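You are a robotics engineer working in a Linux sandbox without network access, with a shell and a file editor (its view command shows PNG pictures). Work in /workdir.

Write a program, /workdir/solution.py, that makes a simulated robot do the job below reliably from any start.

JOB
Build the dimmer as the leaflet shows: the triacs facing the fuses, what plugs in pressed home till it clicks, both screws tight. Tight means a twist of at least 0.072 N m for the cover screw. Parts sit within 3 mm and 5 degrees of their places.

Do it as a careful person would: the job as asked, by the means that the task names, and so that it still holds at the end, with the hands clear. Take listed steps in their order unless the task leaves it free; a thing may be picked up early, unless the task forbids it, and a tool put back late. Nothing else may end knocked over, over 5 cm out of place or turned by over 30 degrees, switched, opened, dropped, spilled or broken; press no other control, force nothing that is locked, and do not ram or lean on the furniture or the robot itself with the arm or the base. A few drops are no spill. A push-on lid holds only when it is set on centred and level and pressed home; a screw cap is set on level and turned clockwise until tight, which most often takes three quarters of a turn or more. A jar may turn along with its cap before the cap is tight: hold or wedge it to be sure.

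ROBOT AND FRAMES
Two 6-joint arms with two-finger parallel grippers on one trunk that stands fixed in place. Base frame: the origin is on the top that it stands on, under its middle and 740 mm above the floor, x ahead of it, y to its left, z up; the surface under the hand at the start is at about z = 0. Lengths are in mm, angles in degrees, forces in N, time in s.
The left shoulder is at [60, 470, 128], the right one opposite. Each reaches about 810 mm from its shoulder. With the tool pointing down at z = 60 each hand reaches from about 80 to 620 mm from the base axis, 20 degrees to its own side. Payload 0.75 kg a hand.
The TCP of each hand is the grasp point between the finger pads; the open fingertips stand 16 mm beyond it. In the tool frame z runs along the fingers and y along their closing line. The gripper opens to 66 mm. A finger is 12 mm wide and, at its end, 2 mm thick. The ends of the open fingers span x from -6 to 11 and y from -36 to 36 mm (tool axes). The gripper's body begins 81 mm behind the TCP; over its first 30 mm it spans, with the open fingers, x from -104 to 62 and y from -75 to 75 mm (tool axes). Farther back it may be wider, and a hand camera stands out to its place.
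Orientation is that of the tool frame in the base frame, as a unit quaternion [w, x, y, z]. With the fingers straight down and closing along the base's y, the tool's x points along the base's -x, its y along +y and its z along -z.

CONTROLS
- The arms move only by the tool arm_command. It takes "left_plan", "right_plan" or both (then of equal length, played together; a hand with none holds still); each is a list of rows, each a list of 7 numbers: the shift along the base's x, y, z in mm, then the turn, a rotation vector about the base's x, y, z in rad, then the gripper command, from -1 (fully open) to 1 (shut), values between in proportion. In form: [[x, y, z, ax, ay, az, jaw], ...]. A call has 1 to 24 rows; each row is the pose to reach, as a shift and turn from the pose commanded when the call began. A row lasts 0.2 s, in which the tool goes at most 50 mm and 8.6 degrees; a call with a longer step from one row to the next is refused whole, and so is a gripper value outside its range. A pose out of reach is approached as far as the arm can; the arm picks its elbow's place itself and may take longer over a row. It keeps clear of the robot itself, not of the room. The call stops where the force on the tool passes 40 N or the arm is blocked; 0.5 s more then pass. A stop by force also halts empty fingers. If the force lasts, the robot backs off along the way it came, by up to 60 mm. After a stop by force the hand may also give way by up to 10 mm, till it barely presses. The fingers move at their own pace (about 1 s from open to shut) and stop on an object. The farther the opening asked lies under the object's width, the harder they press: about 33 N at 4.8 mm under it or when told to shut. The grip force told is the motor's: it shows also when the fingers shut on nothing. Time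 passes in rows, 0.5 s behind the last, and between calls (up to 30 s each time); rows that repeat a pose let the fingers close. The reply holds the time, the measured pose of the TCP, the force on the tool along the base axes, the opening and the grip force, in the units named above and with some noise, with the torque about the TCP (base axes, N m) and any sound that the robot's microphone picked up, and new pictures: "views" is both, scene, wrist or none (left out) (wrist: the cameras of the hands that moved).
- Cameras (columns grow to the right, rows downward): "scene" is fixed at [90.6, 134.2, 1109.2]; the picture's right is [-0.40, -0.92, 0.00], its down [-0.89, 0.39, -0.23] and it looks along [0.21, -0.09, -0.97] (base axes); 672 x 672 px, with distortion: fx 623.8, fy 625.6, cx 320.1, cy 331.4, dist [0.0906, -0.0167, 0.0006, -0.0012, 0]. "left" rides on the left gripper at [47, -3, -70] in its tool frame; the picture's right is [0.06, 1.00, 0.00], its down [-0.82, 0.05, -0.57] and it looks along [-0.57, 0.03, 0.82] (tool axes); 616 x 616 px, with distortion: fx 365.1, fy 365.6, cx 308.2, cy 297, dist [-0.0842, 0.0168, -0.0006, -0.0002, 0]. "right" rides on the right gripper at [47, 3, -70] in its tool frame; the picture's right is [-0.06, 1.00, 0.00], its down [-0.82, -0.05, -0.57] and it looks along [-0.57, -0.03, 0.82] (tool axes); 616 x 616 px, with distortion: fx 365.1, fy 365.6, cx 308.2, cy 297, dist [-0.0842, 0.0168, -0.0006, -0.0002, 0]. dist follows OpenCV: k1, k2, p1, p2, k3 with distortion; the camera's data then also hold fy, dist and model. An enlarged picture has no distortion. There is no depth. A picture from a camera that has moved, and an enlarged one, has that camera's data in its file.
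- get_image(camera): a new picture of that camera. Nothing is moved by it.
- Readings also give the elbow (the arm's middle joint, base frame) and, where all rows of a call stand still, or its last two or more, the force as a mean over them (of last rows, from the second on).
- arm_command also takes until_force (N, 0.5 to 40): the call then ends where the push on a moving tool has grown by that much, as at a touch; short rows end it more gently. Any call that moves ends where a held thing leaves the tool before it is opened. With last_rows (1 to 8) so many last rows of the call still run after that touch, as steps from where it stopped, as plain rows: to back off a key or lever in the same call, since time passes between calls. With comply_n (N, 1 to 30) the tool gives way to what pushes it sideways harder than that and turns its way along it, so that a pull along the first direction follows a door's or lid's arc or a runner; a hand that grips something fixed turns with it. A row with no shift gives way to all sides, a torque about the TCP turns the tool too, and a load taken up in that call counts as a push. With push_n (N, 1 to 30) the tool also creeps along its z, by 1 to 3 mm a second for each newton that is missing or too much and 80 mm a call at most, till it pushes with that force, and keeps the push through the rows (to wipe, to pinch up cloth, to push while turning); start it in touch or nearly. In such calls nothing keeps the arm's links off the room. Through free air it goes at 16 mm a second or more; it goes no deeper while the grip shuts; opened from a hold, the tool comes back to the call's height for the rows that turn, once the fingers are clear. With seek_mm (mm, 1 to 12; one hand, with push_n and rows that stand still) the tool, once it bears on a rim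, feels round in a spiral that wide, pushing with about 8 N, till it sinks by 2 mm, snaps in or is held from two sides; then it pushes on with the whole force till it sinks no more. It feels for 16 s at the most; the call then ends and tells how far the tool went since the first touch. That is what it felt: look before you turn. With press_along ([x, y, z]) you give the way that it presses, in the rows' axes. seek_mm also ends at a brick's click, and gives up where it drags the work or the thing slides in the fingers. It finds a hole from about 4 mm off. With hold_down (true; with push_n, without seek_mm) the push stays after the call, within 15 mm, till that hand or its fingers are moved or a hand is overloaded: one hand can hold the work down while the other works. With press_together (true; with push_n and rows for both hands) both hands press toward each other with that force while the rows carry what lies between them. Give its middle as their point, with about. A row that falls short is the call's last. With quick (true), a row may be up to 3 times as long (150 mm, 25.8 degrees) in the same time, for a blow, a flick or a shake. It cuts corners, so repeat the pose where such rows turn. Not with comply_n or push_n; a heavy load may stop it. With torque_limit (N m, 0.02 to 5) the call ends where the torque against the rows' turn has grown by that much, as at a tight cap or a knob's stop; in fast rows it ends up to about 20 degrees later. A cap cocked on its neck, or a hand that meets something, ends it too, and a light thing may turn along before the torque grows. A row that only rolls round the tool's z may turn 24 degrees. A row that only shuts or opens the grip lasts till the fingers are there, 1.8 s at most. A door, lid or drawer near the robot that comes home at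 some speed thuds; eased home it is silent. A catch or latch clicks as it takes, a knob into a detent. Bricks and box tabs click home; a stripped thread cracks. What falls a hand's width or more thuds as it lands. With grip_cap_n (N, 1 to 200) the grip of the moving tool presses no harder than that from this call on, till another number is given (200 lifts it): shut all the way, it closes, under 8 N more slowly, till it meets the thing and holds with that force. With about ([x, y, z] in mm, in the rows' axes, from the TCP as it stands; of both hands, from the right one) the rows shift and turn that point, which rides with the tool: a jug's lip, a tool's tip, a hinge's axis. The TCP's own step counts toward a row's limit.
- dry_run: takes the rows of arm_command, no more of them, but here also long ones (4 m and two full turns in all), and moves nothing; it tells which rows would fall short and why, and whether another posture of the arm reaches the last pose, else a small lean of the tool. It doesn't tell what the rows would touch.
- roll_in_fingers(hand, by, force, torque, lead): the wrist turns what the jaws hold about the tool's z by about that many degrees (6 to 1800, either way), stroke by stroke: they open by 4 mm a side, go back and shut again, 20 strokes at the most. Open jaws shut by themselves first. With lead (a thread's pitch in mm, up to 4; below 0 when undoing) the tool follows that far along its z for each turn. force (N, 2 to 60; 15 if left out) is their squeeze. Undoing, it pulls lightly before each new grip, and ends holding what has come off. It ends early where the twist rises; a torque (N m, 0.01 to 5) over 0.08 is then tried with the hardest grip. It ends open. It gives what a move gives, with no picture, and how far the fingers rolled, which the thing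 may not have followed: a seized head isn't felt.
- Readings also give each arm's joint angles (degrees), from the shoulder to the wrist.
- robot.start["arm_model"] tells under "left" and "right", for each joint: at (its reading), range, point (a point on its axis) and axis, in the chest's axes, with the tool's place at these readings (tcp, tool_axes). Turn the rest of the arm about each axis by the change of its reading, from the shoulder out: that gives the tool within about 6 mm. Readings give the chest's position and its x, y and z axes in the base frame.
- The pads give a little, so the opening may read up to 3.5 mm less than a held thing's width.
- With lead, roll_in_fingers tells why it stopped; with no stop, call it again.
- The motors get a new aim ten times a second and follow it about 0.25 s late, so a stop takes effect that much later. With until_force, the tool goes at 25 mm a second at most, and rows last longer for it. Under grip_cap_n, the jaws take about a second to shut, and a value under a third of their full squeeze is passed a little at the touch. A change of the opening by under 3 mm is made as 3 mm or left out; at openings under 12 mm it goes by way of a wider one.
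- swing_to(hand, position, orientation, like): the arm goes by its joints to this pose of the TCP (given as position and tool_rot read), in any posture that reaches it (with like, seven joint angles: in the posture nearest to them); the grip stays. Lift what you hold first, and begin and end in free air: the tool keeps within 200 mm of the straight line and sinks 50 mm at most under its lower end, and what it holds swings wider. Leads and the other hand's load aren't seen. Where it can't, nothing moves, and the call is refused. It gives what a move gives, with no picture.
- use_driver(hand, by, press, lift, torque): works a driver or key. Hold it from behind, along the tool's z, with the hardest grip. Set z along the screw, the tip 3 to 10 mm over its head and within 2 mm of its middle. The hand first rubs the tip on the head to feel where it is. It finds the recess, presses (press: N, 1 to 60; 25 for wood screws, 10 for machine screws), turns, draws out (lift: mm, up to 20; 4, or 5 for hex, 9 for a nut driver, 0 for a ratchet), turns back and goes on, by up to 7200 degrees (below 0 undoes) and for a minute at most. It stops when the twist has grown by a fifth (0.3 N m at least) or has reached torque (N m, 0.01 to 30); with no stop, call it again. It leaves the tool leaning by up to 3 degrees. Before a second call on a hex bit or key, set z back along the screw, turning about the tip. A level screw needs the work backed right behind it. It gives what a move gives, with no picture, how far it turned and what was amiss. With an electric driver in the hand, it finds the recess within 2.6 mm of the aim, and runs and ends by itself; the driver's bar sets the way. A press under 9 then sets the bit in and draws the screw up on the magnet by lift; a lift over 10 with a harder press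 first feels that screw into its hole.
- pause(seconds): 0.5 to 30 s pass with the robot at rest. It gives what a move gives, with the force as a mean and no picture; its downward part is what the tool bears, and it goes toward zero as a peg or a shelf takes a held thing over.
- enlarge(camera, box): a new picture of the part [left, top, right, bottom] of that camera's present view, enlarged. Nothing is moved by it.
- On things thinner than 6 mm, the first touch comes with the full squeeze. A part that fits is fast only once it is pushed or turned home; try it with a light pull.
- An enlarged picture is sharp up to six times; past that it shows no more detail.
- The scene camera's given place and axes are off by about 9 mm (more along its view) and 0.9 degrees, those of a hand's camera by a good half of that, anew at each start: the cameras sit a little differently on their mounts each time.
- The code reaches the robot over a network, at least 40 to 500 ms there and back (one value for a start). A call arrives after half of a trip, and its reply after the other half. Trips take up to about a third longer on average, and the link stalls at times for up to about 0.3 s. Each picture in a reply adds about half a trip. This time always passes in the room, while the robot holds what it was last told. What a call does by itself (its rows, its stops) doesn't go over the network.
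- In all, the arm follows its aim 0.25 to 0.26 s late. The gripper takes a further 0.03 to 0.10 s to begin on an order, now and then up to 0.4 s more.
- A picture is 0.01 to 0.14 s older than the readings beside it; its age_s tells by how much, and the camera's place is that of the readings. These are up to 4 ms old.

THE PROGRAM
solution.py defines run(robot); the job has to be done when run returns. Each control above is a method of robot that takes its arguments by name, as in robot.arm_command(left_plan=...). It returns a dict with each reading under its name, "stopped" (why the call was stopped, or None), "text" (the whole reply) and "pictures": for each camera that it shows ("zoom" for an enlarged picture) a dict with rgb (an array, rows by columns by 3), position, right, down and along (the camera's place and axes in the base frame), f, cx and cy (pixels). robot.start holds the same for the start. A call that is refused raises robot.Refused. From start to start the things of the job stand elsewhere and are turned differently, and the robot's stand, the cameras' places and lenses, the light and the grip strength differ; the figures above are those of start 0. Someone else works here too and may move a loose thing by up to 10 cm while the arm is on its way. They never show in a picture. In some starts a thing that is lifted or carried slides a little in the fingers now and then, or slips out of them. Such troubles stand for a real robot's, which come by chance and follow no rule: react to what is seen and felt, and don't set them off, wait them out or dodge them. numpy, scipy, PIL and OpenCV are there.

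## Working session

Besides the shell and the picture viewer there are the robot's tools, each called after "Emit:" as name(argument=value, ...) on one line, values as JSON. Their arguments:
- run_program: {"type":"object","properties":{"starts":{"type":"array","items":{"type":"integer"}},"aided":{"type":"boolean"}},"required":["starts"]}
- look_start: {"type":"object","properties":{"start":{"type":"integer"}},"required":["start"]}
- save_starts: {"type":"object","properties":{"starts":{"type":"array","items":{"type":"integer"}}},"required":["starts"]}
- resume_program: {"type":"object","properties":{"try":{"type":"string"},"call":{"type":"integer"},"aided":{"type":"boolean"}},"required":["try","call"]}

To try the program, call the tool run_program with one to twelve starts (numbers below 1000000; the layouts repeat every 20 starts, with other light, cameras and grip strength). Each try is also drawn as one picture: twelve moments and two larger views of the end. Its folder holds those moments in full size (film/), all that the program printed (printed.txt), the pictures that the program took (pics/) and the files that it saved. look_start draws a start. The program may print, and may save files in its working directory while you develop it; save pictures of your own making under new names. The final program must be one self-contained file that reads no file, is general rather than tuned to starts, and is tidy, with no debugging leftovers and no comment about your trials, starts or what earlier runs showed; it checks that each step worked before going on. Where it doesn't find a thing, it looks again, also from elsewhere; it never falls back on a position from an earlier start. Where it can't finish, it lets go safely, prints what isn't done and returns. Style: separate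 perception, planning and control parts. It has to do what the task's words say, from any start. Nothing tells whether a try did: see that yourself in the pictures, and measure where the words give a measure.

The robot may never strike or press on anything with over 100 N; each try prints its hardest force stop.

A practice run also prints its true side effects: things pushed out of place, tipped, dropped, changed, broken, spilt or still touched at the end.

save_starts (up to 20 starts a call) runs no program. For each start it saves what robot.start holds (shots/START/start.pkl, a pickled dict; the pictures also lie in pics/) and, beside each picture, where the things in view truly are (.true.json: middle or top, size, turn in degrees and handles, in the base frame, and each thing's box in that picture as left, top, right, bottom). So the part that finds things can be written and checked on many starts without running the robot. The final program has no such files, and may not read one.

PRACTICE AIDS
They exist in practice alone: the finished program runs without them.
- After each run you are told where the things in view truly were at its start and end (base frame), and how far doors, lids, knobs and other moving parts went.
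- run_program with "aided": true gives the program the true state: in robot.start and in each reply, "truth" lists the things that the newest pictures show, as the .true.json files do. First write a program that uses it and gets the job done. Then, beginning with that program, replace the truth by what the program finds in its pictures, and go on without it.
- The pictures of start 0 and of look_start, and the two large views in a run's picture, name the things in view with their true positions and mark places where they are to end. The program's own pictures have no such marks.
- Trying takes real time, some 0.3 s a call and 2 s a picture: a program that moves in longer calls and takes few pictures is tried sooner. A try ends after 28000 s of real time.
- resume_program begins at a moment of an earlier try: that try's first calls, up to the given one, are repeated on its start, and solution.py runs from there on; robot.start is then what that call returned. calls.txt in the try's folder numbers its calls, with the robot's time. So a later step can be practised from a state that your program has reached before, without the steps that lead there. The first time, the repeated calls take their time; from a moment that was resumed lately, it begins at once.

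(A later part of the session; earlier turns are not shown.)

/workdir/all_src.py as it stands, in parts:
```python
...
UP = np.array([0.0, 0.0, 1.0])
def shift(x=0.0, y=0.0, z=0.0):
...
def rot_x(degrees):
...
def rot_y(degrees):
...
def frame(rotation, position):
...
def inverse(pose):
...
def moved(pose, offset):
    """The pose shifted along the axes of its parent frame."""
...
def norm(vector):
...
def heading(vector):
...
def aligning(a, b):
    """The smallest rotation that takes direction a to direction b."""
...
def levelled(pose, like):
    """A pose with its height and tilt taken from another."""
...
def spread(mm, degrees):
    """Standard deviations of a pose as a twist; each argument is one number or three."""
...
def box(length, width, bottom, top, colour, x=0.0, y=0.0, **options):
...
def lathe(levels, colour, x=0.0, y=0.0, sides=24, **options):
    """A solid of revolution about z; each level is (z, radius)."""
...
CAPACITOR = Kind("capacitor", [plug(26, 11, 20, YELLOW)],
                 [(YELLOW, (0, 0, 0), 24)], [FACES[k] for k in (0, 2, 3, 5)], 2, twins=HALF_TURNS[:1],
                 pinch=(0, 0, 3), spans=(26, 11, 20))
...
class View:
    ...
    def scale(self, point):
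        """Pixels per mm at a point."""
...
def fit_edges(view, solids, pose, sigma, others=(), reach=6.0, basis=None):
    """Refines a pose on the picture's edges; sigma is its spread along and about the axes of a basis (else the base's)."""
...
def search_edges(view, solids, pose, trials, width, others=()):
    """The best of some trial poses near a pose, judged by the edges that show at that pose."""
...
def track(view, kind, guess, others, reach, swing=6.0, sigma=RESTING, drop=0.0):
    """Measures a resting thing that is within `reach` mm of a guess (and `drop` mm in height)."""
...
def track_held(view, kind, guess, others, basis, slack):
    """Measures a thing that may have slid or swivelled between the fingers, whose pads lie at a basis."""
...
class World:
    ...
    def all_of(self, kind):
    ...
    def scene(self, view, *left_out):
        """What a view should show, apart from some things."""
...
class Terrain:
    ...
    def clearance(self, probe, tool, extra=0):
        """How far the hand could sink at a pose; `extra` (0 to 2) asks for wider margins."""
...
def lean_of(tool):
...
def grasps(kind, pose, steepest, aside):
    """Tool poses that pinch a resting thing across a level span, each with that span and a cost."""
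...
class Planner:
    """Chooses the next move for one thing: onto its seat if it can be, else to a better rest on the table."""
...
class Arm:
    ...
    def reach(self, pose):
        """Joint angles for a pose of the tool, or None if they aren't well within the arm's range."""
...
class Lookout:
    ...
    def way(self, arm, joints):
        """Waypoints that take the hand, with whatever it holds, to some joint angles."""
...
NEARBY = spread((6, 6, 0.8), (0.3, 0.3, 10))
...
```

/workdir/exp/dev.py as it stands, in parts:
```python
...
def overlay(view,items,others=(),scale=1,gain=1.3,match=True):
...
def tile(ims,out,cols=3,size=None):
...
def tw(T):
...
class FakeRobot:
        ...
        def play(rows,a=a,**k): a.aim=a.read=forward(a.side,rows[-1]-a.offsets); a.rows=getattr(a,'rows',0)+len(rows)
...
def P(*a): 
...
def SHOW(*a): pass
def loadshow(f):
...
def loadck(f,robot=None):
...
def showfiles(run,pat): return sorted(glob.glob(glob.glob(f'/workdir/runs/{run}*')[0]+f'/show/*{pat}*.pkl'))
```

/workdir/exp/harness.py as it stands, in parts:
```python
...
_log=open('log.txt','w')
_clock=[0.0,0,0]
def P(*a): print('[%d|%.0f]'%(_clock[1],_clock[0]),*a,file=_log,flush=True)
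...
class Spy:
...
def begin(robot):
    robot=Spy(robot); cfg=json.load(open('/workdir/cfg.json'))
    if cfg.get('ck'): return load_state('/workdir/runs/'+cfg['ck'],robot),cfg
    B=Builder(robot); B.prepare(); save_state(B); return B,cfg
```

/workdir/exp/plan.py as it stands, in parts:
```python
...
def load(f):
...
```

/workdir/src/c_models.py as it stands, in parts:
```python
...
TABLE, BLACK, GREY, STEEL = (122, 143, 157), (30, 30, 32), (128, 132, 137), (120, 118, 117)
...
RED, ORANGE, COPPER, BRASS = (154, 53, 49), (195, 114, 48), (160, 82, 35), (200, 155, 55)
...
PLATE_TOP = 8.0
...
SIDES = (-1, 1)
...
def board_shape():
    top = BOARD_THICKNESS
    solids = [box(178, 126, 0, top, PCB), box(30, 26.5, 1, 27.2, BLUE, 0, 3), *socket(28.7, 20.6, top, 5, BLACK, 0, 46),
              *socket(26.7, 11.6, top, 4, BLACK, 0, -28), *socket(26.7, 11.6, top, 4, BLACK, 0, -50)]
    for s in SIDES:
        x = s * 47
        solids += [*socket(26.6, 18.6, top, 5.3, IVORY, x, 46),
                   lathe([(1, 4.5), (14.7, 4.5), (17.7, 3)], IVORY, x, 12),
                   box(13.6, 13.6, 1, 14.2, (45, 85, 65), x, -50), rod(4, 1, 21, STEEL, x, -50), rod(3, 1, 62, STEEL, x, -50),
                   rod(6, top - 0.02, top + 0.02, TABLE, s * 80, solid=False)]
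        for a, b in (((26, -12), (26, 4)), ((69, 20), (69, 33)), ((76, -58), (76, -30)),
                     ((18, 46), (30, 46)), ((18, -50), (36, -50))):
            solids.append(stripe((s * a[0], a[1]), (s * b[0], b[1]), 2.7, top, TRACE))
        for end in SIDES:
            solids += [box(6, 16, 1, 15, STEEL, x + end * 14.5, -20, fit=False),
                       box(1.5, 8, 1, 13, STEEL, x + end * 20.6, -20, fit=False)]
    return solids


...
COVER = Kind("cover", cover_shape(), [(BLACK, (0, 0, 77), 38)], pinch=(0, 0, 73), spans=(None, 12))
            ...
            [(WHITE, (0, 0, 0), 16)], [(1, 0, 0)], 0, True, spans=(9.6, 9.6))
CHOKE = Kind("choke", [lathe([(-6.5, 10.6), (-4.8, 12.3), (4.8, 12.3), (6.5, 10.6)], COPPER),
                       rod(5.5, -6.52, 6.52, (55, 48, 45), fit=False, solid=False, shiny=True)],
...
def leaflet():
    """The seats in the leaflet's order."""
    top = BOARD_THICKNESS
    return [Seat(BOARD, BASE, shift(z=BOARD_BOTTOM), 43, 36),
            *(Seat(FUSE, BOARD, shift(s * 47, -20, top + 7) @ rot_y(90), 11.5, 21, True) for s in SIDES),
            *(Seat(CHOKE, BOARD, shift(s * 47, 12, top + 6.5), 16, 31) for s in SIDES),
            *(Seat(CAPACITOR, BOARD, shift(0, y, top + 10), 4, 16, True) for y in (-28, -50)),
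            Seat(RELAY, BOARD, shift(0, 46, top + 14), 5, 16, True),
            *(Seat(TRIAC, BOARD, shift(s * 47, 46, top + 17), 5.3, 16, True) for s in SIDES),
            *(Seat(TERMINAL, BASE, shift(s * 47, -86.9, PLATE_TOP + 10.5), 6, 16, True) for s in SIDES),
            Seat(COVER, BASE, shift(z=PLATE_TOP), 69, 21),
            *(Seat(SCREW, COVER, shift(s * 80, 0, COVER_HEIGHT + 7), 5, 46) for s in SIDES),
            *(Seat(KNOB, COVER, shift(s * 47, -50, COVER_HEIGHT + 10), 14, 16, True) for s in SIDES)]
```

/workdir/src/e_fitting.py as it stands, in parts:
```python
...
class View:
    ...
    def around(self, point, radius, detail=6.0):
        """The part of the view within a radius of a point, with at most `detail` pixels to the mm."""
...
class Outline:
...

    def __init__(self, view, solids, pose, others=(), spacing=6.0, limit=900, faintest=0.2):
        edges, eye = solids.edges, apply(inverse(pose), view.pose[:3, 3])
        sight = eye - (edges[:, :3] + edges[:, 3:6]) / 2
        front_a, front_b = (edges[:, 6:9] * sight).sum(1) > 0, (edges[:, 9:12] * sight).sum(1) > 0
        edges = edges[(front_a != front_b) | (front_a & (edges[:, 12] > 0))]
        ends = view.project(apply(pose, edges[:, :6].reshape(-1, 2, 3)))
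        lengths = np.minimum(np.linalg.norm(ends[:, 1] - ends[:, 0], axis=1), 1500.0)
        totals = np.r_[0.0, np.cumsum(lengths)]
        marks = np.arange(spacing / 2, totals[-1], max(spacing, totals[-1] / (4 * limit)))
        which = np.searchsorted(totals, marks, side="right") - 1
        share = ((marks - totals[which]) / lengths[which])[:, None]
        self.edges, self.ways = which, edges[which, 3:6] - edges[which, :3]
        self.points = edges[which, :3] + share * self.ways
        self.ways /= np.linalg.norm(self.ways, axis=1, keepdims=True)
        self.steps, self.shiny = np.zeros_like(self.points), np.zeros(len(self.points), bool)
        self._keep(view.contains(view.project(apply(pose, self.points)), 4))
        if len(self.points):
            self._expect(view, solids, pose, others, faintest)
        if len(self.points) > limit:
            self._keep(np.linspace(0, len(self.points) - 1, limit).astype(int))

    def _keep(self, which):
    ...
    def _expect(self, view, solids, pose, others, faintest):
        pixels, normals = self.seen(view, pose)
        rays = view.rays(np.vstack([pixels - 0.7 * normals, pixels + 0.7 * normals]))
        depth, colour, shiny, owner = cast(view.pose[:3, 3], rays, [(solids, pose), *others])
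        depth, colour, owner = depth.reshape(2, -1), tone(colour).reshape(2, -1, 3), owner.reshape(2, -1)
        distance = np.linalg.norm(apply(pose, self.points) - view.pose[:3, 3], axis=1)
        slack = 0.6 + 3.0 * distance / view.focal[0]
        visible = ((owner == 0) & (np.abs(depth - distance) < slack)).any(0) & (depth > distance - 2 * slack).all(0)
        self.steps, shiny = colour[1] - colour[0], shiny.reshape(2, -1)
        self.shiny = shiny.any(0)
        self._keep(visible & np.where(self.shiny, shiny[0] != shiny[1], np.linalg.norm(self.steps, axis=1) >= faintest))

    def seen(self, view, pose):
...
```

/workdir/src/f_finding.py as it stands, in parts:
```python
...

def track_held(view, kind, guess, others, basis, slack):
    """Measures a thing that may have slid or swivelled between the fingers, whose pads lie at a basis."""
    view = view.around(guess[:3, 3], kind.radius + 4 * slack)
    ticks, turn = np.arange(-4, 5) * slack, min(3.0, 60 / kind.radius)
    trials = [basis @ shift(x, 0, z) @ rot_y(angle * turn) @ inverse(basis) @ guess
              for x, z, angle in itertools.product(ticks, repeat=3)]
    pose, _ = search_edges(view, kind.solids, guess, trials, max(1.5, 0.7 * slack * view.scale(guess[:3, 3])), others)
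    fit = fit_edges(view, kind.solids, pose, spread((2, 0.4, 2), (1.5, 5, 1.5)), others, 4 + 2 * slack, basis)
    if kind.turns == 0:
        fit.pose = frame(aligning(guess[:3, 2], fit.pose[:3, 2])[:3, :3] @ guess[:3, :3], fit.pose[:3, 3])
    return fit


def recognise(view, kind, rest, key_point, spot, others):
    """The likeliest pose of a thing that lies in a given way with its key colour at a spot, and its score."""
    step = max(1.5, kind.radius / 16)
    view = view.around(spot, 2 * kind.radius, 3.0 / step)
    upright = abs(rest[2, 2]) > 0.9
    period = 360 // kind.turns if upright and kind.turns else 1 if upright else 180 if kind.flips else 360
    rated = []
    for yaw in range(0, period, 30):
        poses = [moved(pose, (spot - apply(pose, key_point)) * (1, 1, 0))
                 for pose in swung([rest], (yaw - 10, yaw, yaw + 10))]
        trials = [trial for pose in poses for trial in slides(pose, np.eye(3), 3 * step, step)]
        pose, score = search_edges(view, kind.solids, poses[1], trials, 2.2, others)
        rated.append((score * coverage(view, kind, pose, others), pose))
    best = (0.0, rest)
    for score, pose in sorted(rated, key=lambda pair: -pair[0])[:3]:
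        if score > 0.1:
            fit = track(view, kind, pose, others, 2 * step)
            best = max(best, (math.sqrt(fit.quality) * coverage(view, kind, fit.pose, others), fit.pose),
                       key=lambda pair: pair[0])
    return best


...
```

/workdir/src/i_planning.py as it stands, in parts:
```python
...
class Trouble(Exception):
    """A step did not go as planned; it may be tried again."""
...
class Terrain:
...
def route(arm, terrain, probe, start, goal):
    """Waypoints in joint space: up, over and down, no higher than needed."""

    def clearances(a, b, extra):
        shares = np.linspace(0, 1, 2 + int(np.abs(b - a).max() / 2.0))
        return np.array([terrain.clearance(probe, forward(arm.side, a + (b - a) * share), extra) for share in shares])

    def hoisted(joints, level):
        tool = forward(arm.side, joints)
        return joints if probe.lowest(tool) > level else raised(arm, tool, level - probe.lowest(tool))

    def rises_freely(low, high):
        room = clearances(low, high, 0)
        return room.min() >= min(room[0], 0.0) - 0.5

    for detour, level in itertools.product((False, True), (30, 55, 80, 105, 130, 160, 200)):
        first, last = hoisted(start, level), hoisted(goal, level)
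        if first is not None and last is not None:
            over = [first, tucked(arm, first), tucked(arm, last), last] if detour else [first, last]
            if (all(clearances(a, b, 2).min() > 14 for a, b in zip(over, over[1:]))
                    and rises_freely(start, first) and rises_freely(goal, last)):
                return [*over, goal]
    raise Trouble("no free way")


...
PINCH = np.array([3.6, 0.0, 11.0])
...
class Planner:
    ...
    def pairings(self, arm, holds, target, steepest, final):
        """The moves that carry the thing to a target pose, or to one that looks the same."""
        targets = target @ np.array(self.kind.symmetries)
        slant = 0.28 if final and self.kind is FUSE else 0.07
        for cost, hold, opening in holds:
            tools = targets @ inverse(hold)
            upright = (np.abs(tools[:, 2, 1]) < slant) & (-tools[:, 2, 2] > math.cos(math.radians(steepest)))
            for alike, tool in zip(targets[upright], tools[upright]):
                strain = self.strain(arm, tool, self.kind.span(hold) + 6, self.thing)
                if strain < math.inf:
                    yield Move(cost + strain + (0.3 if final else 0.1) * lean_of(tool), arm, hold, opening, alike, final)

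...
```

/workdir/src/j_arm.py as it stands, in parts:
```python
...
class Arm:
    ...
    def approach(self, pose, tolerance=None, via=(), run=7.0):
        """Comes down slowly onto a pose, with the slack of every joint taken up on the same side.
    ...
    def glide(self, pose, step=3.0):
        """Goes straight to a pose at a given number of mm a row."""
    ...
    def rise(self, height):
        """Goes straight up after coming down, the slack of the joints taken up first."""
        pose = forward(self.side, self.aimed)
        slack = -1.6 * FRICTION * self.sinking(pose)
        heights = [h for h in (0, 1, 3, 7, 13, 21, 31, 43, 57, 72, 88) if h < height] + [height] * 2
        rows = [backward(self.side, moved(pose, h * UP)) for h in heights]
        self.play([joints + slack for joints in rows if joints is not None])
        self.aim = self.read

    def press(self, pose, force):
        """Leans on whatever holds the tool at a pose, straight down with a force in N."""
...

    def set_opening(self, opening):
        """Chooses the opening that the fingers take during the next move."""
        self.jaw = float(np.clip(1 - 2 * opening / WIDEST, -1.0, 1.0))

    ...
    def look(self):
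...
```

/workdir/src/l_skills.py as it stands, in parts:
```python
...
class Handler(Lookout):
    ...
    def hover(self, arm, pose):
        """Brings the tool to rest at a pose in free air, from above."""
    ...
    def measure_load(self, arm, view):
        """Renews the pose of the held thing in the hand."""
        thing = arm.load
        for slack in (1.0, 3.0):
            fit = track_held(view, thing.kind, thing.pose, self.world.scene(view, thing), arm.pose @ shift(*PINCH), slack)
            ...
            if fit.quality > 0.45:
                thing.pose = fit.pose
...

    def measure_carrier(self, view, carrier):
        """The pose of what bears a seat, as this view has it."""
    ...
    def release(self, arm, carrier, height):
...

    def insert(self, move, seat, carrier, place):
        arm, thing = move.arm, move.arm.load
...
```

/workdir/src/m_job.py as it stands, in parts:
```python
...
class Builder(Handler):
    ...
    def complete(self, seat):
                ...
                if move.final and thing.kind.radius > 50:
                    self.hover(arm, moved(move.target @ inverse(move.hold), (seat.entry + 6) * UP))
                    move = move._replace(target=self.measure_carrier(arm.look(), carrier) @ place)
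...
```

View /tmp/a.png

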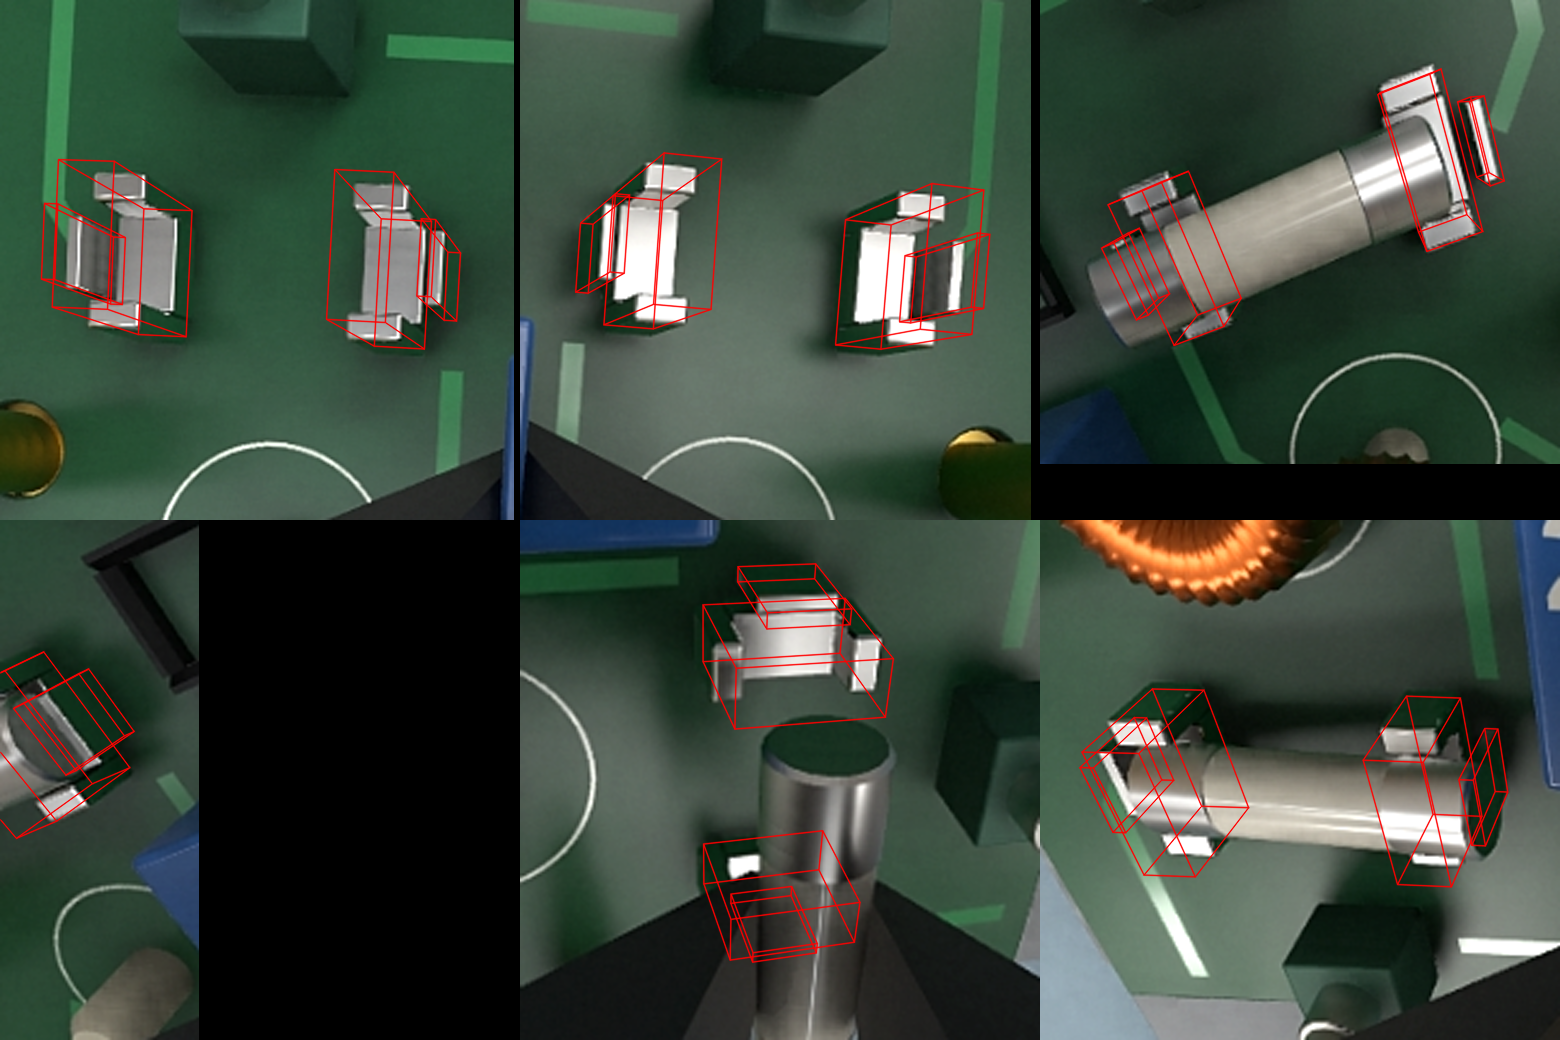

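```bash
cd /workdir && python3 - <<'EOF'
def sub(f,a,b,n=1):
    s=open(f).read(); assert a in s,(f,a); open(f,'w').write(s.replace(a,b) if n==0 else s.replace(a,b,n))
c='src/c_models.py'
sub(c,'''box(6, 16, 1, 15, STEEL, x + end * 14.5, -20, fit=False),
                       box(1.5, 8, 1, 13, STEEL, x + end * 20.6, -20, fit=False)]''','''box(5.5, 15, 1, 14, STEEL, x + end * 14.5, -22, fit=False),
                       box(1.2, 8, 1, 9.5, STEEL, x + end * 20.2, -22, fit=False)]''')
sub(c,'shift(s * 47, -20, top + 7) @ rot_y(90), 11.5, 21, True','shift(s * 47, -22, top + 9) @ rot_y(90), 7, 24, True')
sub(c,'lathe([(-6.5, 10.6), (-4.8, 12.3), (4.8, 12.3), (6.5, 10.6)], COPPER)','lathe([(s * z, r) for z, r in ((3.2, 12.5), (4.9, 12.05), (6.05, 10.9), (6.5, 9.3)) for s in SIDES], COPPER)')
e='src/e_fitting.py'
sub(e,'''        visible = ((owner == 0) & (np.abs(depth - distance) < slack)).any(0) & (depth > distance - 2 * slack).all(0)
        self.steps, shiny = colour[1] - colour[0], shiny.reshape(2, -1)
        self.shiny = shiny.any(0)
        self._keep(visible & np.where(self.shiny, shiny[0] != shiny[1], np.linalg.norm(self.steps, axis=1) >= faintest))
''','''        open_to, own = depth > distance - slack, (owner == 0) & (np.abs(depth - distance) < slack + 2.5)
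        visible = own.any(0) & open_to.any(0) & (open_to | own).all(0)
        self.steps, shiny = colour[1] - colour[0], shiny.reshape(2, -1)
        self.shiny, size = shiny.any(0), np.linalg.norm(self.steps, axis=1)
        self._keep(visible & ((shiny[0] != shiny[1]) | (size >= faintest)))
''')
sub(e,'''        marks = np.arange(spacing / 2, totals[-1], max(spacing, totals[-1] / (4 * limit)))''','''        marks = np.arange(spacing / 2, totals[-1], max(spacing, totals[-1] / (4 * limit)))''')
sub(e,'others=(), spacing=6.0, limit=900','others=(), spacing=4.0, limit=900')
sub('src/i_planning.py','slant = 0.28 if','slant = 0.4 if')
EOF
cat > exp/t_fit.py <<'EOF'
from dev import *
ims=[]; rng=np.random.default_rng(0)
for pat in sys.argv[2:]:
  for f in showfiles(sys.argv[1],pat):
    v,k,pose,oth=loadshow(f); tool=v.fingers[0][1]; basis=tool@shift(*PINCH); res=[]
    for t in range(4):
        g=moved(pose,rng.normal(0,1.0,3)*(1,1,0.3)) if 'held' not in f else basis@shift(rng.normal(0,1),0,rng.normal(0,1))@inverse(basis)@pose
        fit=track_held(v,k,g,oth,basis,1.0) if 'held' in f else track(v,k,g,oth,10,sigma=NEARBY)
        res.append(np.r_[(fit.pose[:3,3]-pose[:3,3])@(tool[:3,:3] if 'held' in f else np.eye(3)),fit.quality])
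    print(os.path.basename(f),k.name,*np.round(res,1))
    c=v.around(pose[:3,3],k.radius+6,20); im=overlay(c,[(k.solids,fit.pose)],oth,400/c.size.max()); ims.append(cv2.copyMakeBorder(im,0,400,0,400,0)[:400,:400])
tile(ims,'/tmp/a.png',4)
EOF
./py exp/t_fit.py 023 0100_ 0127 0109_*held 0134*held 0146*held 0149*seated 0152 0170 0159*held 0177*held 0164 0167*seated
```

```text
0100_006_measure.pkl fuse [ 0.1 -0.1 -0.1  0.8] [ 0.1 -0.1 -0.2  0.8] [ 0.1 -0.2 -0.3  0.8] [ 0.1 -0.1 -0.1  0.8]
0127_012_measure.pkl fuse [-0.  -0.2 -0.5  0.8] [-0.  -0.1 -0.4  0.8] [-0.  -0.1 -0.3  0.8] [-0.  -0.1 -0.3  0.8]
0109_007_held.pkl fuse [-0.8  0.1  1.2  0.5] [-1.3  0.2  2.1  0.5] [-0.8  0.2  1.5  0.5] [-1.2  0.1  1.3  0.5]
0134_013_held.pkl fuse [ 0.1 -0.1 -0.3  0.7] [-0.  -0.1 -0.   0.7] [ 0.  -0.1 -0.1  0.7] [ 0.  -0.1 -0.2  0.7]
0146_015_held.pkl fuse [-3.4  0.2  4.7  0.7] [-2.   0.   2.8  0.8] [-2.8  0.1  4.   0.8] [-2.6  0.   3.6  0.8]
0149_017_seated.pkl fuse [-0.  -8.8  0.1  0.6] [-0.  -8.8  0.1  0.6] [-0.  -8.8  0.1  0.6] [0.  0.  0.1 0.8]
0152_018_measure.pkl choke [-0.1  2.5  1.6  1. ] [-0.   2.4  1.3  1. ] [-0.   2.4  1.4  1. ] [-0.   2.4  1.4  1. ]
0170_024_measure.pkl choke [-0.1  2.4  1.4  1. ] [-0.1  2.4  1.4  1. ] [-0.1  2.4  1.3  1. ] [-0.1  2.3  1.2  1. ]
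0159_019_held.pkl choke [ 0.7  0.  -0.9  0.7] [ 0.7 -0.  -0.9  0.7] [ 0.7 -0.  -0.8  0.7] [ 0.7 -0.  -0.9  0.7]
0177_025_held.pkl choke [ 0.9  0.  -1.1  0.6] [ 0.8  0.  -1.1  0.6] [ 0.8  0.  -1.1  0.6] [ 0.6 -0.  -0.5  0.6]
0164_021_held.pkl choke [-2.7  0.2  1.2  0.6] [-2.7  0.2  1.4  0.6] [-2.8  0.2  1.5  0.6] [-2.9  0.2  1.8  0.6]
0167_023_seated.pkl choke [-0.5  0.1  1.2  0.8] [-0.5  0.1  1.2  0.8] [-0.5  0.1  1.3  0.8] [-0.6  0.2  1.4  0.8]
```

View /tmp/a.png

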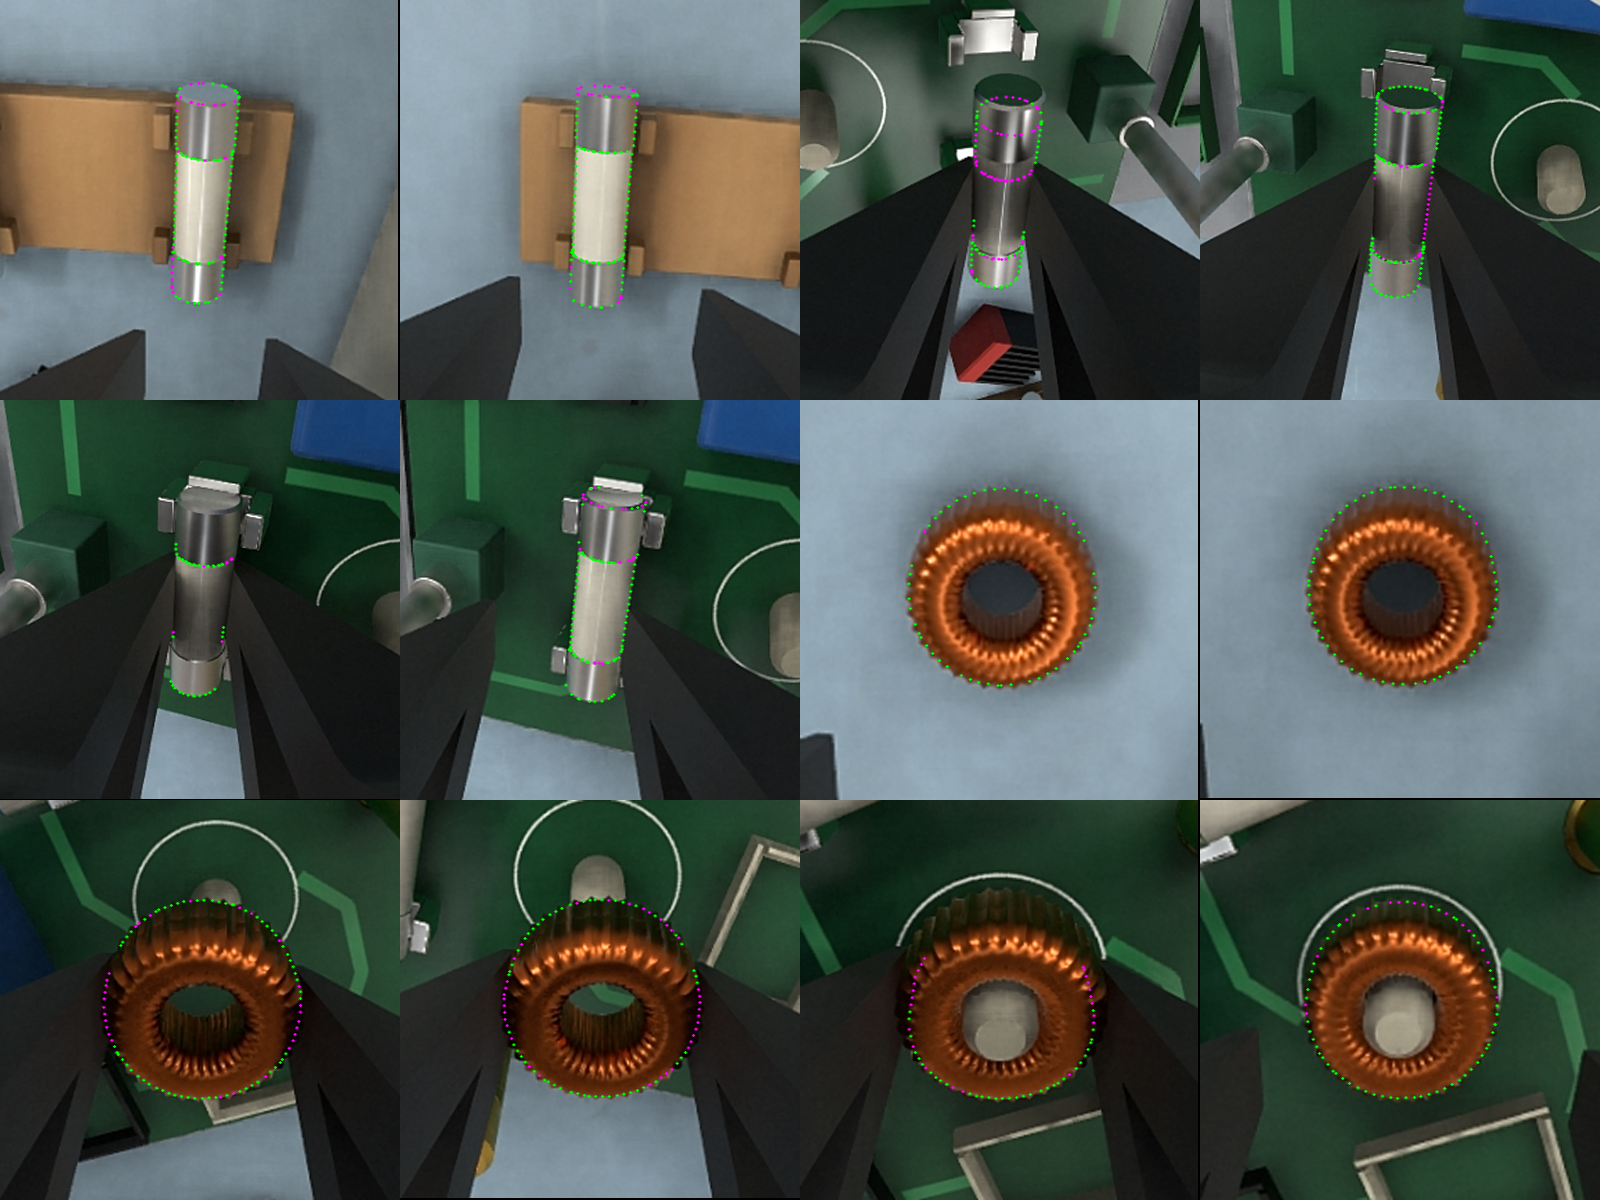

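```bash
cd /workdir && python3 - <<'EOF'
def sub(f,a,b,n=1):
    s=open(f).read(); assert a in s,(f,a); open(f,'w').write(s.replace(a,b) if n==0 else s.replace(a,b,n))
c='src/c_models.py'
sub(c,'((3.2, 12.5), (4.9, 12.05), (6.05, 10.9), (6.5, 9.3))','((3.6, 12.7), (5.1, 12.3), (6.15, 11.2), (6.5, 9.8))')
sub(c,'shift(z=PLATE_TOP), 69, 21)','shift(z=PLATE_TOP), 19, 21)')
f='src/f_finding.py'
s=open(f).read(); a=s.index('def track_held('); b=s.index('def recognise(')
s=s[:a]+'''def track_held(view, kind, guess, others, basis):
    """Measures a thing between the fingers, whose pads lie at a basis; it takes clear signs to believe that it slid."""
    view = view.around(guess[:3, 3], kind.radius + 12)
    best = fit_edges(view, kind.solids, guess, spread((0.6, 0.3, 0.6), (1.0, 1.5, 1.0)), others, 6, basis)
    for step in (1.0, 3.0) if best.quality < 0.7 else ():
        trials = [basis @ shift(x, 0, z) @ rot_y(angle * min(3.0, 60 / kind.radius)) @ inverse(basis) @ guess
                  for x, z, angle in itertools.product(np.arange(-4, 5) * step, repeat=3)]
        pose, _ = search_edges(view, kind.solids, guess, trials, max(1.5, 0.7 * step * view.scale(guess[:3, 3])), others)
        fit = fit_edges(view, kind.solids, pose, spread((1.5, 0.4, 1.5), (1.5, 5, 1.5)), others, 4 + 2 * step, basis)
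        if fit.quality > best.quality + 0.14 and fit.count > best.count:
            best = fit
    if kind.turns == 0:
        best.pose = frame(aligning(guess[:3, 2], best.pose[:3, 2])[:3, :3] @ guess[:3, :3], best.pose[:3, 3])
    return best


'''+s[b:]
open(f,'w').write(s)
j='src/j_arm.py'
sub(j,'''        self.play([joints + slack for joints in rows if joints is not None])
        self.aim = self.read
''','''        self.play([joints + slack for joints in rows if joints is not None])
''')
sub(j,'''    def set_opening(''','''    def seek(self, force):
        """Feels round for the way in under a held thing that bears on a rim, then pushes it down with a force in N."""
        self.play([self.aimed] * 2, push_n=force, seek_mm=4, press_along=[0.0, 0.0, -1.0])
        self.aim = self.read

    def set_opening(''')
sub('src/i_planning.py','clearances(a, b, 2).min() > 14','clearances(a, b, 2).min() > 18')
l='src/l_skills.py'
s=open(l).read()
a=s.index("        for slack in (1.0, 3.0):"); b=s.index('    def measure_carrier')
s=s[:a]+'''        fit = track_held(view, thing.kind, thing.pose, self.world.scene(view, thing), arm.pose @ shift(*PINCH))
        P('  held', thing.kind.name, round(fit.quality, 2), fit.count, tw(inverse(arm.pose @ shift(*PINCH)) @ fit.pose @ inverse(thing.pose) @ arm.pose @ shift(*PINCH))) #dev
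        SHOW('held', view, thing.kind, fit.pose, self.world.scene(view, thing)) #dev
        if fit.quality < 0.35:
            raise Trouble(f"the {thing.kind.name} is not in the hand as it should be")
        thing.pose = fit.pose

'''+s[b:]
a=s.index("    def insert(")
s=s[:a]+'''    def line_up(self, arm, target, seat, carrier, place):
        """Holds the load just over its guides; gives the pose of the tool at which it will be home."""
        thing = arm.load
        if thing.kind is COVER:
            self.hover(arm, moved(target @ inverse(thing.local), 76 * UP))
            arm.approach(moved(target @ inverse(thing.local), 72 * UP), 1.5)
            arm.glide(moved(target @ inverse(thing.local), (seat.entry + 6) * UP), 6.0)
        else:
            self.hover(arm, moved(target @ inverse(thing.local), (seat.entry + 8) * UP))
        view = arm.look()
        self.measure_load(arm, view)
        if thing.kind.radius < 50:
            target = self.measure_carrier(view, carrier) @ place
        tool = target @ inverse(thing.local)
        tool = moved(tool, CFG.get('off', {}).pop(thing.kind.name, (0, 0, 0))) #dev
        arm.approach(moved(tool, (seat.entry + 2.5) * UP), 0.65)
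        return tool

    def lower(self, arm, tool, entry):
        """Lowers the load into its guides in stages; says whether it got all the way."""
        for height in np.r_[np.arange(entry - 5.0, 4.0, -11.0), -0.8]:
            arm.glide(moved(tool, height * UP), 2.0)
            P('  lowered', round(height, 1), arm.pose[:3, 3] - tool[:3, 3], arm.force) #dev
            if arm.pose[2, 3] - tool[2, 3] > height + 3.3:
                return False
        return True

    def press_home(self, arm):
        """Presses harder and harder until something snaps in; says whether it did."""
        stuck = arm.pose
        for force in (12, 20, 26, 32):
            if "snap" not in arm.heard:
                arm.press(stuck, force)
                P('  pressed', force, arm.pose[:3, 3] - stuck[:3, 3], arm.force) #dev
        arm.press(arm.pose, 0)
        return "snap" in arm.heard

    def insert(self, move, seat, carrier, place):
        arm, thing = move.arm, move.arm.load
        tool = self.line_up(arm, move.target, seat, carrier, place)
        arm.heard = ""
        home = self.lower(arm, tool, seat.entry)
        if seat.clicks:
            home = self.press_home(arm)
        if not home:
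            arm.seek(24 if seat.clicks else 8)
            P('  sought', arm.pose[:3, 3] - tool[:3, 3], arm.force) #dev
        self.release(arm, carrier, 28)
        view = arm.look()
        thing.local = place
        pose = self.measure_carrier(view, carrier) if thing.kind.radius < 50 else carrier.pose
        fit = fit_edges(view, thing.kind.solids, pose @ place, spread(2, 3), self.world.scene(view, thing), 8)
        P('  seated', round(fit.quality, 2), tw(inverse(pose) @ fit.pose @ inverse(place) @ shift(*place[:3, 3])) - np.r_[place[:3, 3], 0, 0, 0]) #dev
        SHOW('seated', view, thing.kind, fit.pose, self.world.scene(view, thing)) #dev
        if thing.kind.radius > 50:
            thing.pose = levelled(fit.pose, thing.pose)


'''
open(l,'w').write(s)
sub('src/m_job.py','(seat.entry + 6) * UP','50 * UP')
sub('exp/harness.py',"robot=Spy(robot); cfg=json.load(open('/workdir/cfg.json'))","robot=Spy(robot); cfg=CFG")
sub('exp/harness.py',"_clock=[","CFG=json.load(open('/workdir/cfg.json'))\n_clock=[")
EOF
echo 'CFG={}' >> exp/dev.py
./res 023_start0 97 0; echo '{"ck":"023_start0/ck_97.pkl","seats":[1,2,3,4,5,6,7,8,9,10,11,12],"off":{"fuse":[0,2.5,0]}}' > cfg.json
```

```text
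(no output)
```

Emit:
resume_program(try="023_start0", call=97)

```text
start 0: the program ran to its end; ended at 380 s after 73 calls; force stops 0; side effects: none; picture: runs/024_start0/film.png
truly, at the start (base frame, mm): dimmer board middle [445.0, -14.0, 31.0], turned 86.0 degrees; ring choke middle [222.0, 264.0, 7.0], turned -60.0 degrees; ring choke middle [210.0, 330.0, 7.0], turned -109.0 degrees; dimmer cover middle [462.0, 466.0, 41.0], turned -88.0 degrees; cartridge fuse middle [310.0, 454.0, 11.0], turned -84.0 degrees; triac module middle [217.0, 506.0, 9.0], turned -43.0 degrees; yellow capacitor middle [203.0, 120.0, 6.0], turned 137.0 degrees; terminal block middle [150.0, 230.0, 7.0], turned 82.0 degrees; black knob middle [282.0, -33.0, 9.0], turned 52.0 degrees; cover screw middle [398.0, 347.0, 3.0], turned 127.0 degrees; cartridge fuse middle [354.0, 459.0, 11.0], turned -84.0 degrees; triac module middle [329.0, 383.0, 9.0], turned -122.0 degrees; yellow capacitor middle [495.0, 327.0, 6.0], turned -44.0 degrees; terminal block middle [126.0, 61.0, 7.0], turned -120.0 degrees; black knob middle [299.0, 58.0, 9.0], turned -83.0 degrees; cover screw middle [484.0, 275.0, 3.0], turned 21.0 degrees
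truly, at the end (base frame, mm): dimmer board middle [370.0, 214.0, 47.0], turned -90.0 degrees; ring choke middle [382.0, 168.0, 24.0], turned -48.0 degrees; ring choke middle [381.0, 261.0, 24.0], turned -42.0 degrees; dimmer cover middle [462.0, 466.0, 41.0], turned -88.0 degrees; cartridge fuse middle [348.0, 167.0, 27.0], turned -90.0 degrees; yellow capacitor middle [203.0, 120.0, 6.0], turned 137.0 degrees; terminal block middle [150.0, 230.0, 7.0], turned 82.0 degrees; black knob middle [282.0, -33.0, 9.0], turned 52.0 degrees; cartridge fuse middle [348.0, 261.0, 27.0], turned 90.0 degrees; triac module middle [329.0, 383.0, 9.0], turned -122.0 degrees; yellow capacitor middle [495.0, 327.0, 6.0], turned -44.0 degrees; terminal block middle [126.0, 61.0, 7.0], turned -120.0 degrees; black knob middle [299.0, 58.0, 9.0], turned -83.0 degrees; orange relay middle [132.0, 328.0, 10.0], turned -59.0 degrees; screw rack middle [497.0, 215.0, 6.0], turned -90.0 degrees; cross screwdriver middle [547.0, 203.0, 15.0], turned -90.0 degrees
```

```bash
cd /workdir && ./lg 024 | head -120; grep "    app" runs/024_start0/log.txt | sed -E 's/ +/ /g; s/\] \[.*//; s/\|[0-9]+\] app//' | tr '\n' ' ' | cut -c1-1500
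```

```text
[97|0] SEAT 1 fuse
[97|0] MOVE fuse [346.62 454.86 10.8] cost 37 lean 10 18 True
[100|201] measure fuse 0.78 97 0.83 [0.12 0.01 -0.23] [0.36 -0.57 -0.71]
[102|206] at grasp [0.94 -0.04 -0.05 0.19 0.08 -0.17] [0.7 0.6 4.1]
[103|208] gripped 8.6 9.6 33.0
[107|220] held fuse 0.69 87 [-0.39 0. 0.11 -0.08 0.86 -0.4]
[107|220] carrier board 0.78 504 [-0.94 -0.53 0.39 -0.29 0.08 0.31]
[109|226] lowered -0.8 [-0.39 -0.05 2.45] [-0.7 -0.6 10.]
[110|228] pressed 12 [-0.1 -0.39 -0.71] [2.06 -1.71 12.56]
[111|230] pressed 20 [-0.1 -0.28 -2.01] [2.53 -2.4 21.06]
[112|232] pressed 26 [-0.2 -0.28 -2.21] [2.69 -2.33 24.13]
[113|234] pressed 32 [-0.49 0.1 -3.48] [2.36 -3.01 25.92]
[115|253] arm_command the left tool went since the first touch: [-0.1, -4.1, -2.7]
[115|253] sought [-0.99 -4.21 -3.52] [0.44 0.15 10.55]
[118|257] carrier board 0.78 515 [1.71 0.16 0.5 -0.24 0.01 0.08]
[118|257] seated 0.8 [-1.18 -0.24 -1.63 0.2 -0.33 0.22]
[118|257] CHECKPOINT 118
[118|257] SEAT 2 fuse
[118|257] MOVE fuse [302.74 450.35 10.8] cost 14 lean 0 23 True
[121|267] measure fuse 0.65 85 0.91 [0.13 0.02 1.78] [0.7 0.28 -1.24]
[123|272] at grasp [0.88 0.17 -0.45 0.3 0.14 0.06] [-0.4 -0.5 6.1]
[124|274] gripped 8.8 9.6 32.8
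[128|282] held fuse 0.7 97 [0.29 -0.15 0. -0. 0.05 0.47]
[128|282] carrier board 0.73 507 [0.62 -0.61 0.13 -0.29 0.04 -0.58]
[131|291] lowered -0.8 [-0.21 0.27 -1.44] [1.1 -1.2 3.2]
[132|293] arm_command heard: snap
[132|293] pressed 12 [-0.09 0.07 -0.38] [1.74 -1.58 16.39]
[136|299] carrier board 0.8 553 [-0.19 0.86 0.33 -0.29 0.12 0.21]
[136|299] seated 0.77 [-0.29 0.03 0.6 0.22 1.81 0.03]
[136|299] CHECKPOINT 136
[136|299] SEAT 3 choke
[136|299] MOVE choke [201.49 326.89 6.52] cost 0 lean 0 0 True
[138|305] measure choke 0.91 61 0.61 [-0.01 0. -0.] [0.15 -0.98 -0.18]
[140|311] at grasp [1.11 0.27 -0.34 0.17 0.26 0.05] [0.8 -0.7 3.7]
[141|312] gripped 24.6 25.4 33.0
[145|321] held choke 0.69 59 [0.42 -0. 0.3 -0.02 0.09 -0.]
[145|321] carrier board 0.74 667 [-0.25 0.06 0.15 -0.14 0.29 0.19]
[147|326] lowered 11.0 [0.05 -0.14 11.04] [0.5 -0.8 2.7]
[148|328] lowered -0.8 [0.02 0.18 -0.29] [0.4 0. 2.5]
[151|332] carrier board 0.76 687 [-0.08 0.09 0.23 -0.12 0.32 0.02]
[151|332] seated 0.86 [0.44 0.16 -1.31 1.28 -0.52 0.6]
[151|332] CHECKPOINT 151
[151|332] SEAT 4 choke
[151|332] MOVE choke [213.61 260.57 6.52] cost 0 lean 0 0 True
[154|341] measure choke 0.97 62 0.63 [0. 0.01 -0.] [0.15 -0.28 -0.39]
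[156|346] at grasp [0.56 0.4 0.28 0.15 0.09 -0.14] [-0.1 -0.4 3.5]
[157|348] gripped 24.9 25.4 32.9
[160|355] held choke 0.61 53 [0.87 0.23 0.13 0.09 -0.47 0.]
[160|355] carrier board 0.72 650 [0.04 -0.62 -0.07 -0.08 0.11 0.01]
[162|360] lowered 11.0 [0.6 0.6 10.97] [-0.8 0.3 2.4]
[163|362] lowered -0.8 [0.67 0.38 0.06] [-0.1 -0.1 6.7]
[166|366] carrier board 0.75 679 [0.27 0.1 0.19 -0.02 0.19 -0.03]
[166|366] seated 0.84 [-0.63 -0.41 0.25 -1.45 1.19 -0.16]
[166|366] CHECKPOINT 166
[166|366] SEAT 5 capacitor
[166|366] MOVE capacitor [485.62 323.29 5.5] cost 16 lean 30 30 [60. 160. 5.5]
[169|378] measure capacitor 0.67 80 0.94 [-0.03 0.06 0.96] [0.86 -1.3 -1.76]
[170|378] twins [25.04 65.65]
[170|378] Traceback (most recent call last):
 File "solution.py", line 1846, in run
 P('SEAT',i,seat.kind.name); B.complete(seat); save_state(B)
 ~~~~~~~~~~^^^^^^
 File "solution.py", line 1773, in complete
 move = Planner(self.world, (self.left,), thing).next_move(seat, carrier.pose @ seat.pose)
 File "solution.py", line 1328, in next_move
 raise Trouble(f"no way to take the {self.kind.name}")
<run_path>.Trouble: no way to take the capacitor

[99 [ 3.62 -2.38 16.31 [101 [0.45 0.2 0.85 [106 [-0.13 -0.3 -1.19 [108 [ 0.09 -0.49 0.97 [120 [-8.97 -6.96 -3.48 [122 [-0.06 0.79 -0.25 [127 [ 0.53 1.96 -1.92 [129 [-0.33 -0.96 -1.03 [130 [ 0.27 -0.47 0.56 [137 [-0.84 -0.9 1.76 [139 [ 0.65 -0.38 0.79 [144 [-0.21 0.63 -2.06 [146 [-0.39 0.09 -0.05 [153 [0.53 0.08 2.38 [155 [0.18 0.41 0.15 [159 [-1.05 -0.74 -2.94 [161 [-0.43 0.06 -0.72 [168 [ 0.43 -0.12 0.2  
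```

```bash
cd /workdir && cat > /tmp/t.py <<'EOF'
from dev import *
B=loadck('024_start0/ck_166.pkl'); a=B.left
thing=[t for t in B.world.all_of(CAPACITOR) if t.pose[0,3]>400][0]
thing.pose=moved(thing.pose@rot_x(180),(0.86,-1.3,-1.76))
pl=Planner(B.world,(a,),thing)
for tool,span,c in grasps(CAPACITOR,thing.pose,55,0):
    j=a.reach(tool)
    if j is not None and lean_of(tool)<31: print(span,round(heading(tool[:3,1])),round(lean_of(tool)),[float(round(pl.terrain(a).clearance(pl.probe(span+s),tool),1)) for s in (14,7)],end=' | ')
h=pl.terrain(a).layers[0]; im=cv2.applyColorMap(np.uint8(np.clip(h*2.5,0,255)),cv2.COLORMAP_JET)[::-1,::-1]; cv2.imwrite('/tmp/a.png',im[100:900,50:1150])
EOF
./py /tmp/t.py
```

```text
26 -45 0 [-8.5, -4.2] | 26 -45 10 [-1.1, -1.1] | 26 -45 10 [-18.1, -14.2] | 26 -45 20 [-1.1, -1.1] | 26 -45 20 [-26.7, -23.1] | 26 -45 30 [-3.2, -3.2] | 26 -45 30 [-30.3, -30.3] | 26 135 0 [-16.0, -11.8] | 26 135 10 [-24.8, -21.0] | 26 135 10 [-4.5, -1.1] | 26 135 20 [-31.7, -28.4] | 26 135 20 [-1.1, -1.1] | 26 135 30 [-35.9, -34.3] | 26 135 30 [-1.1, -1.1] | 20 45 0 [-4.2, -10.3] | 20 45 10 [-1.1, -10.3] | 20 45 10 [-13.7, -11.1] | 20 45 20 [-1.1, -10.3] | 20 45 20 [-21.3, -19.6] | 20 45 30 [-1.1, -10.3] | 20 45 30 [-29.4, -27.3] | 20 -135 0 [-9.8, -10.3] | 20 -135 10 [-21.0, -17.2] | 20 -135 10 [-1.1, -10.3] | 20 -135 20 [-28.4, -25.1] | 20 -135 20 [-1.1, -10.3] | 20 -135 30 [-34.3, -32.9] | 20 -135 30 [-1.1, -10.3] | 
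```

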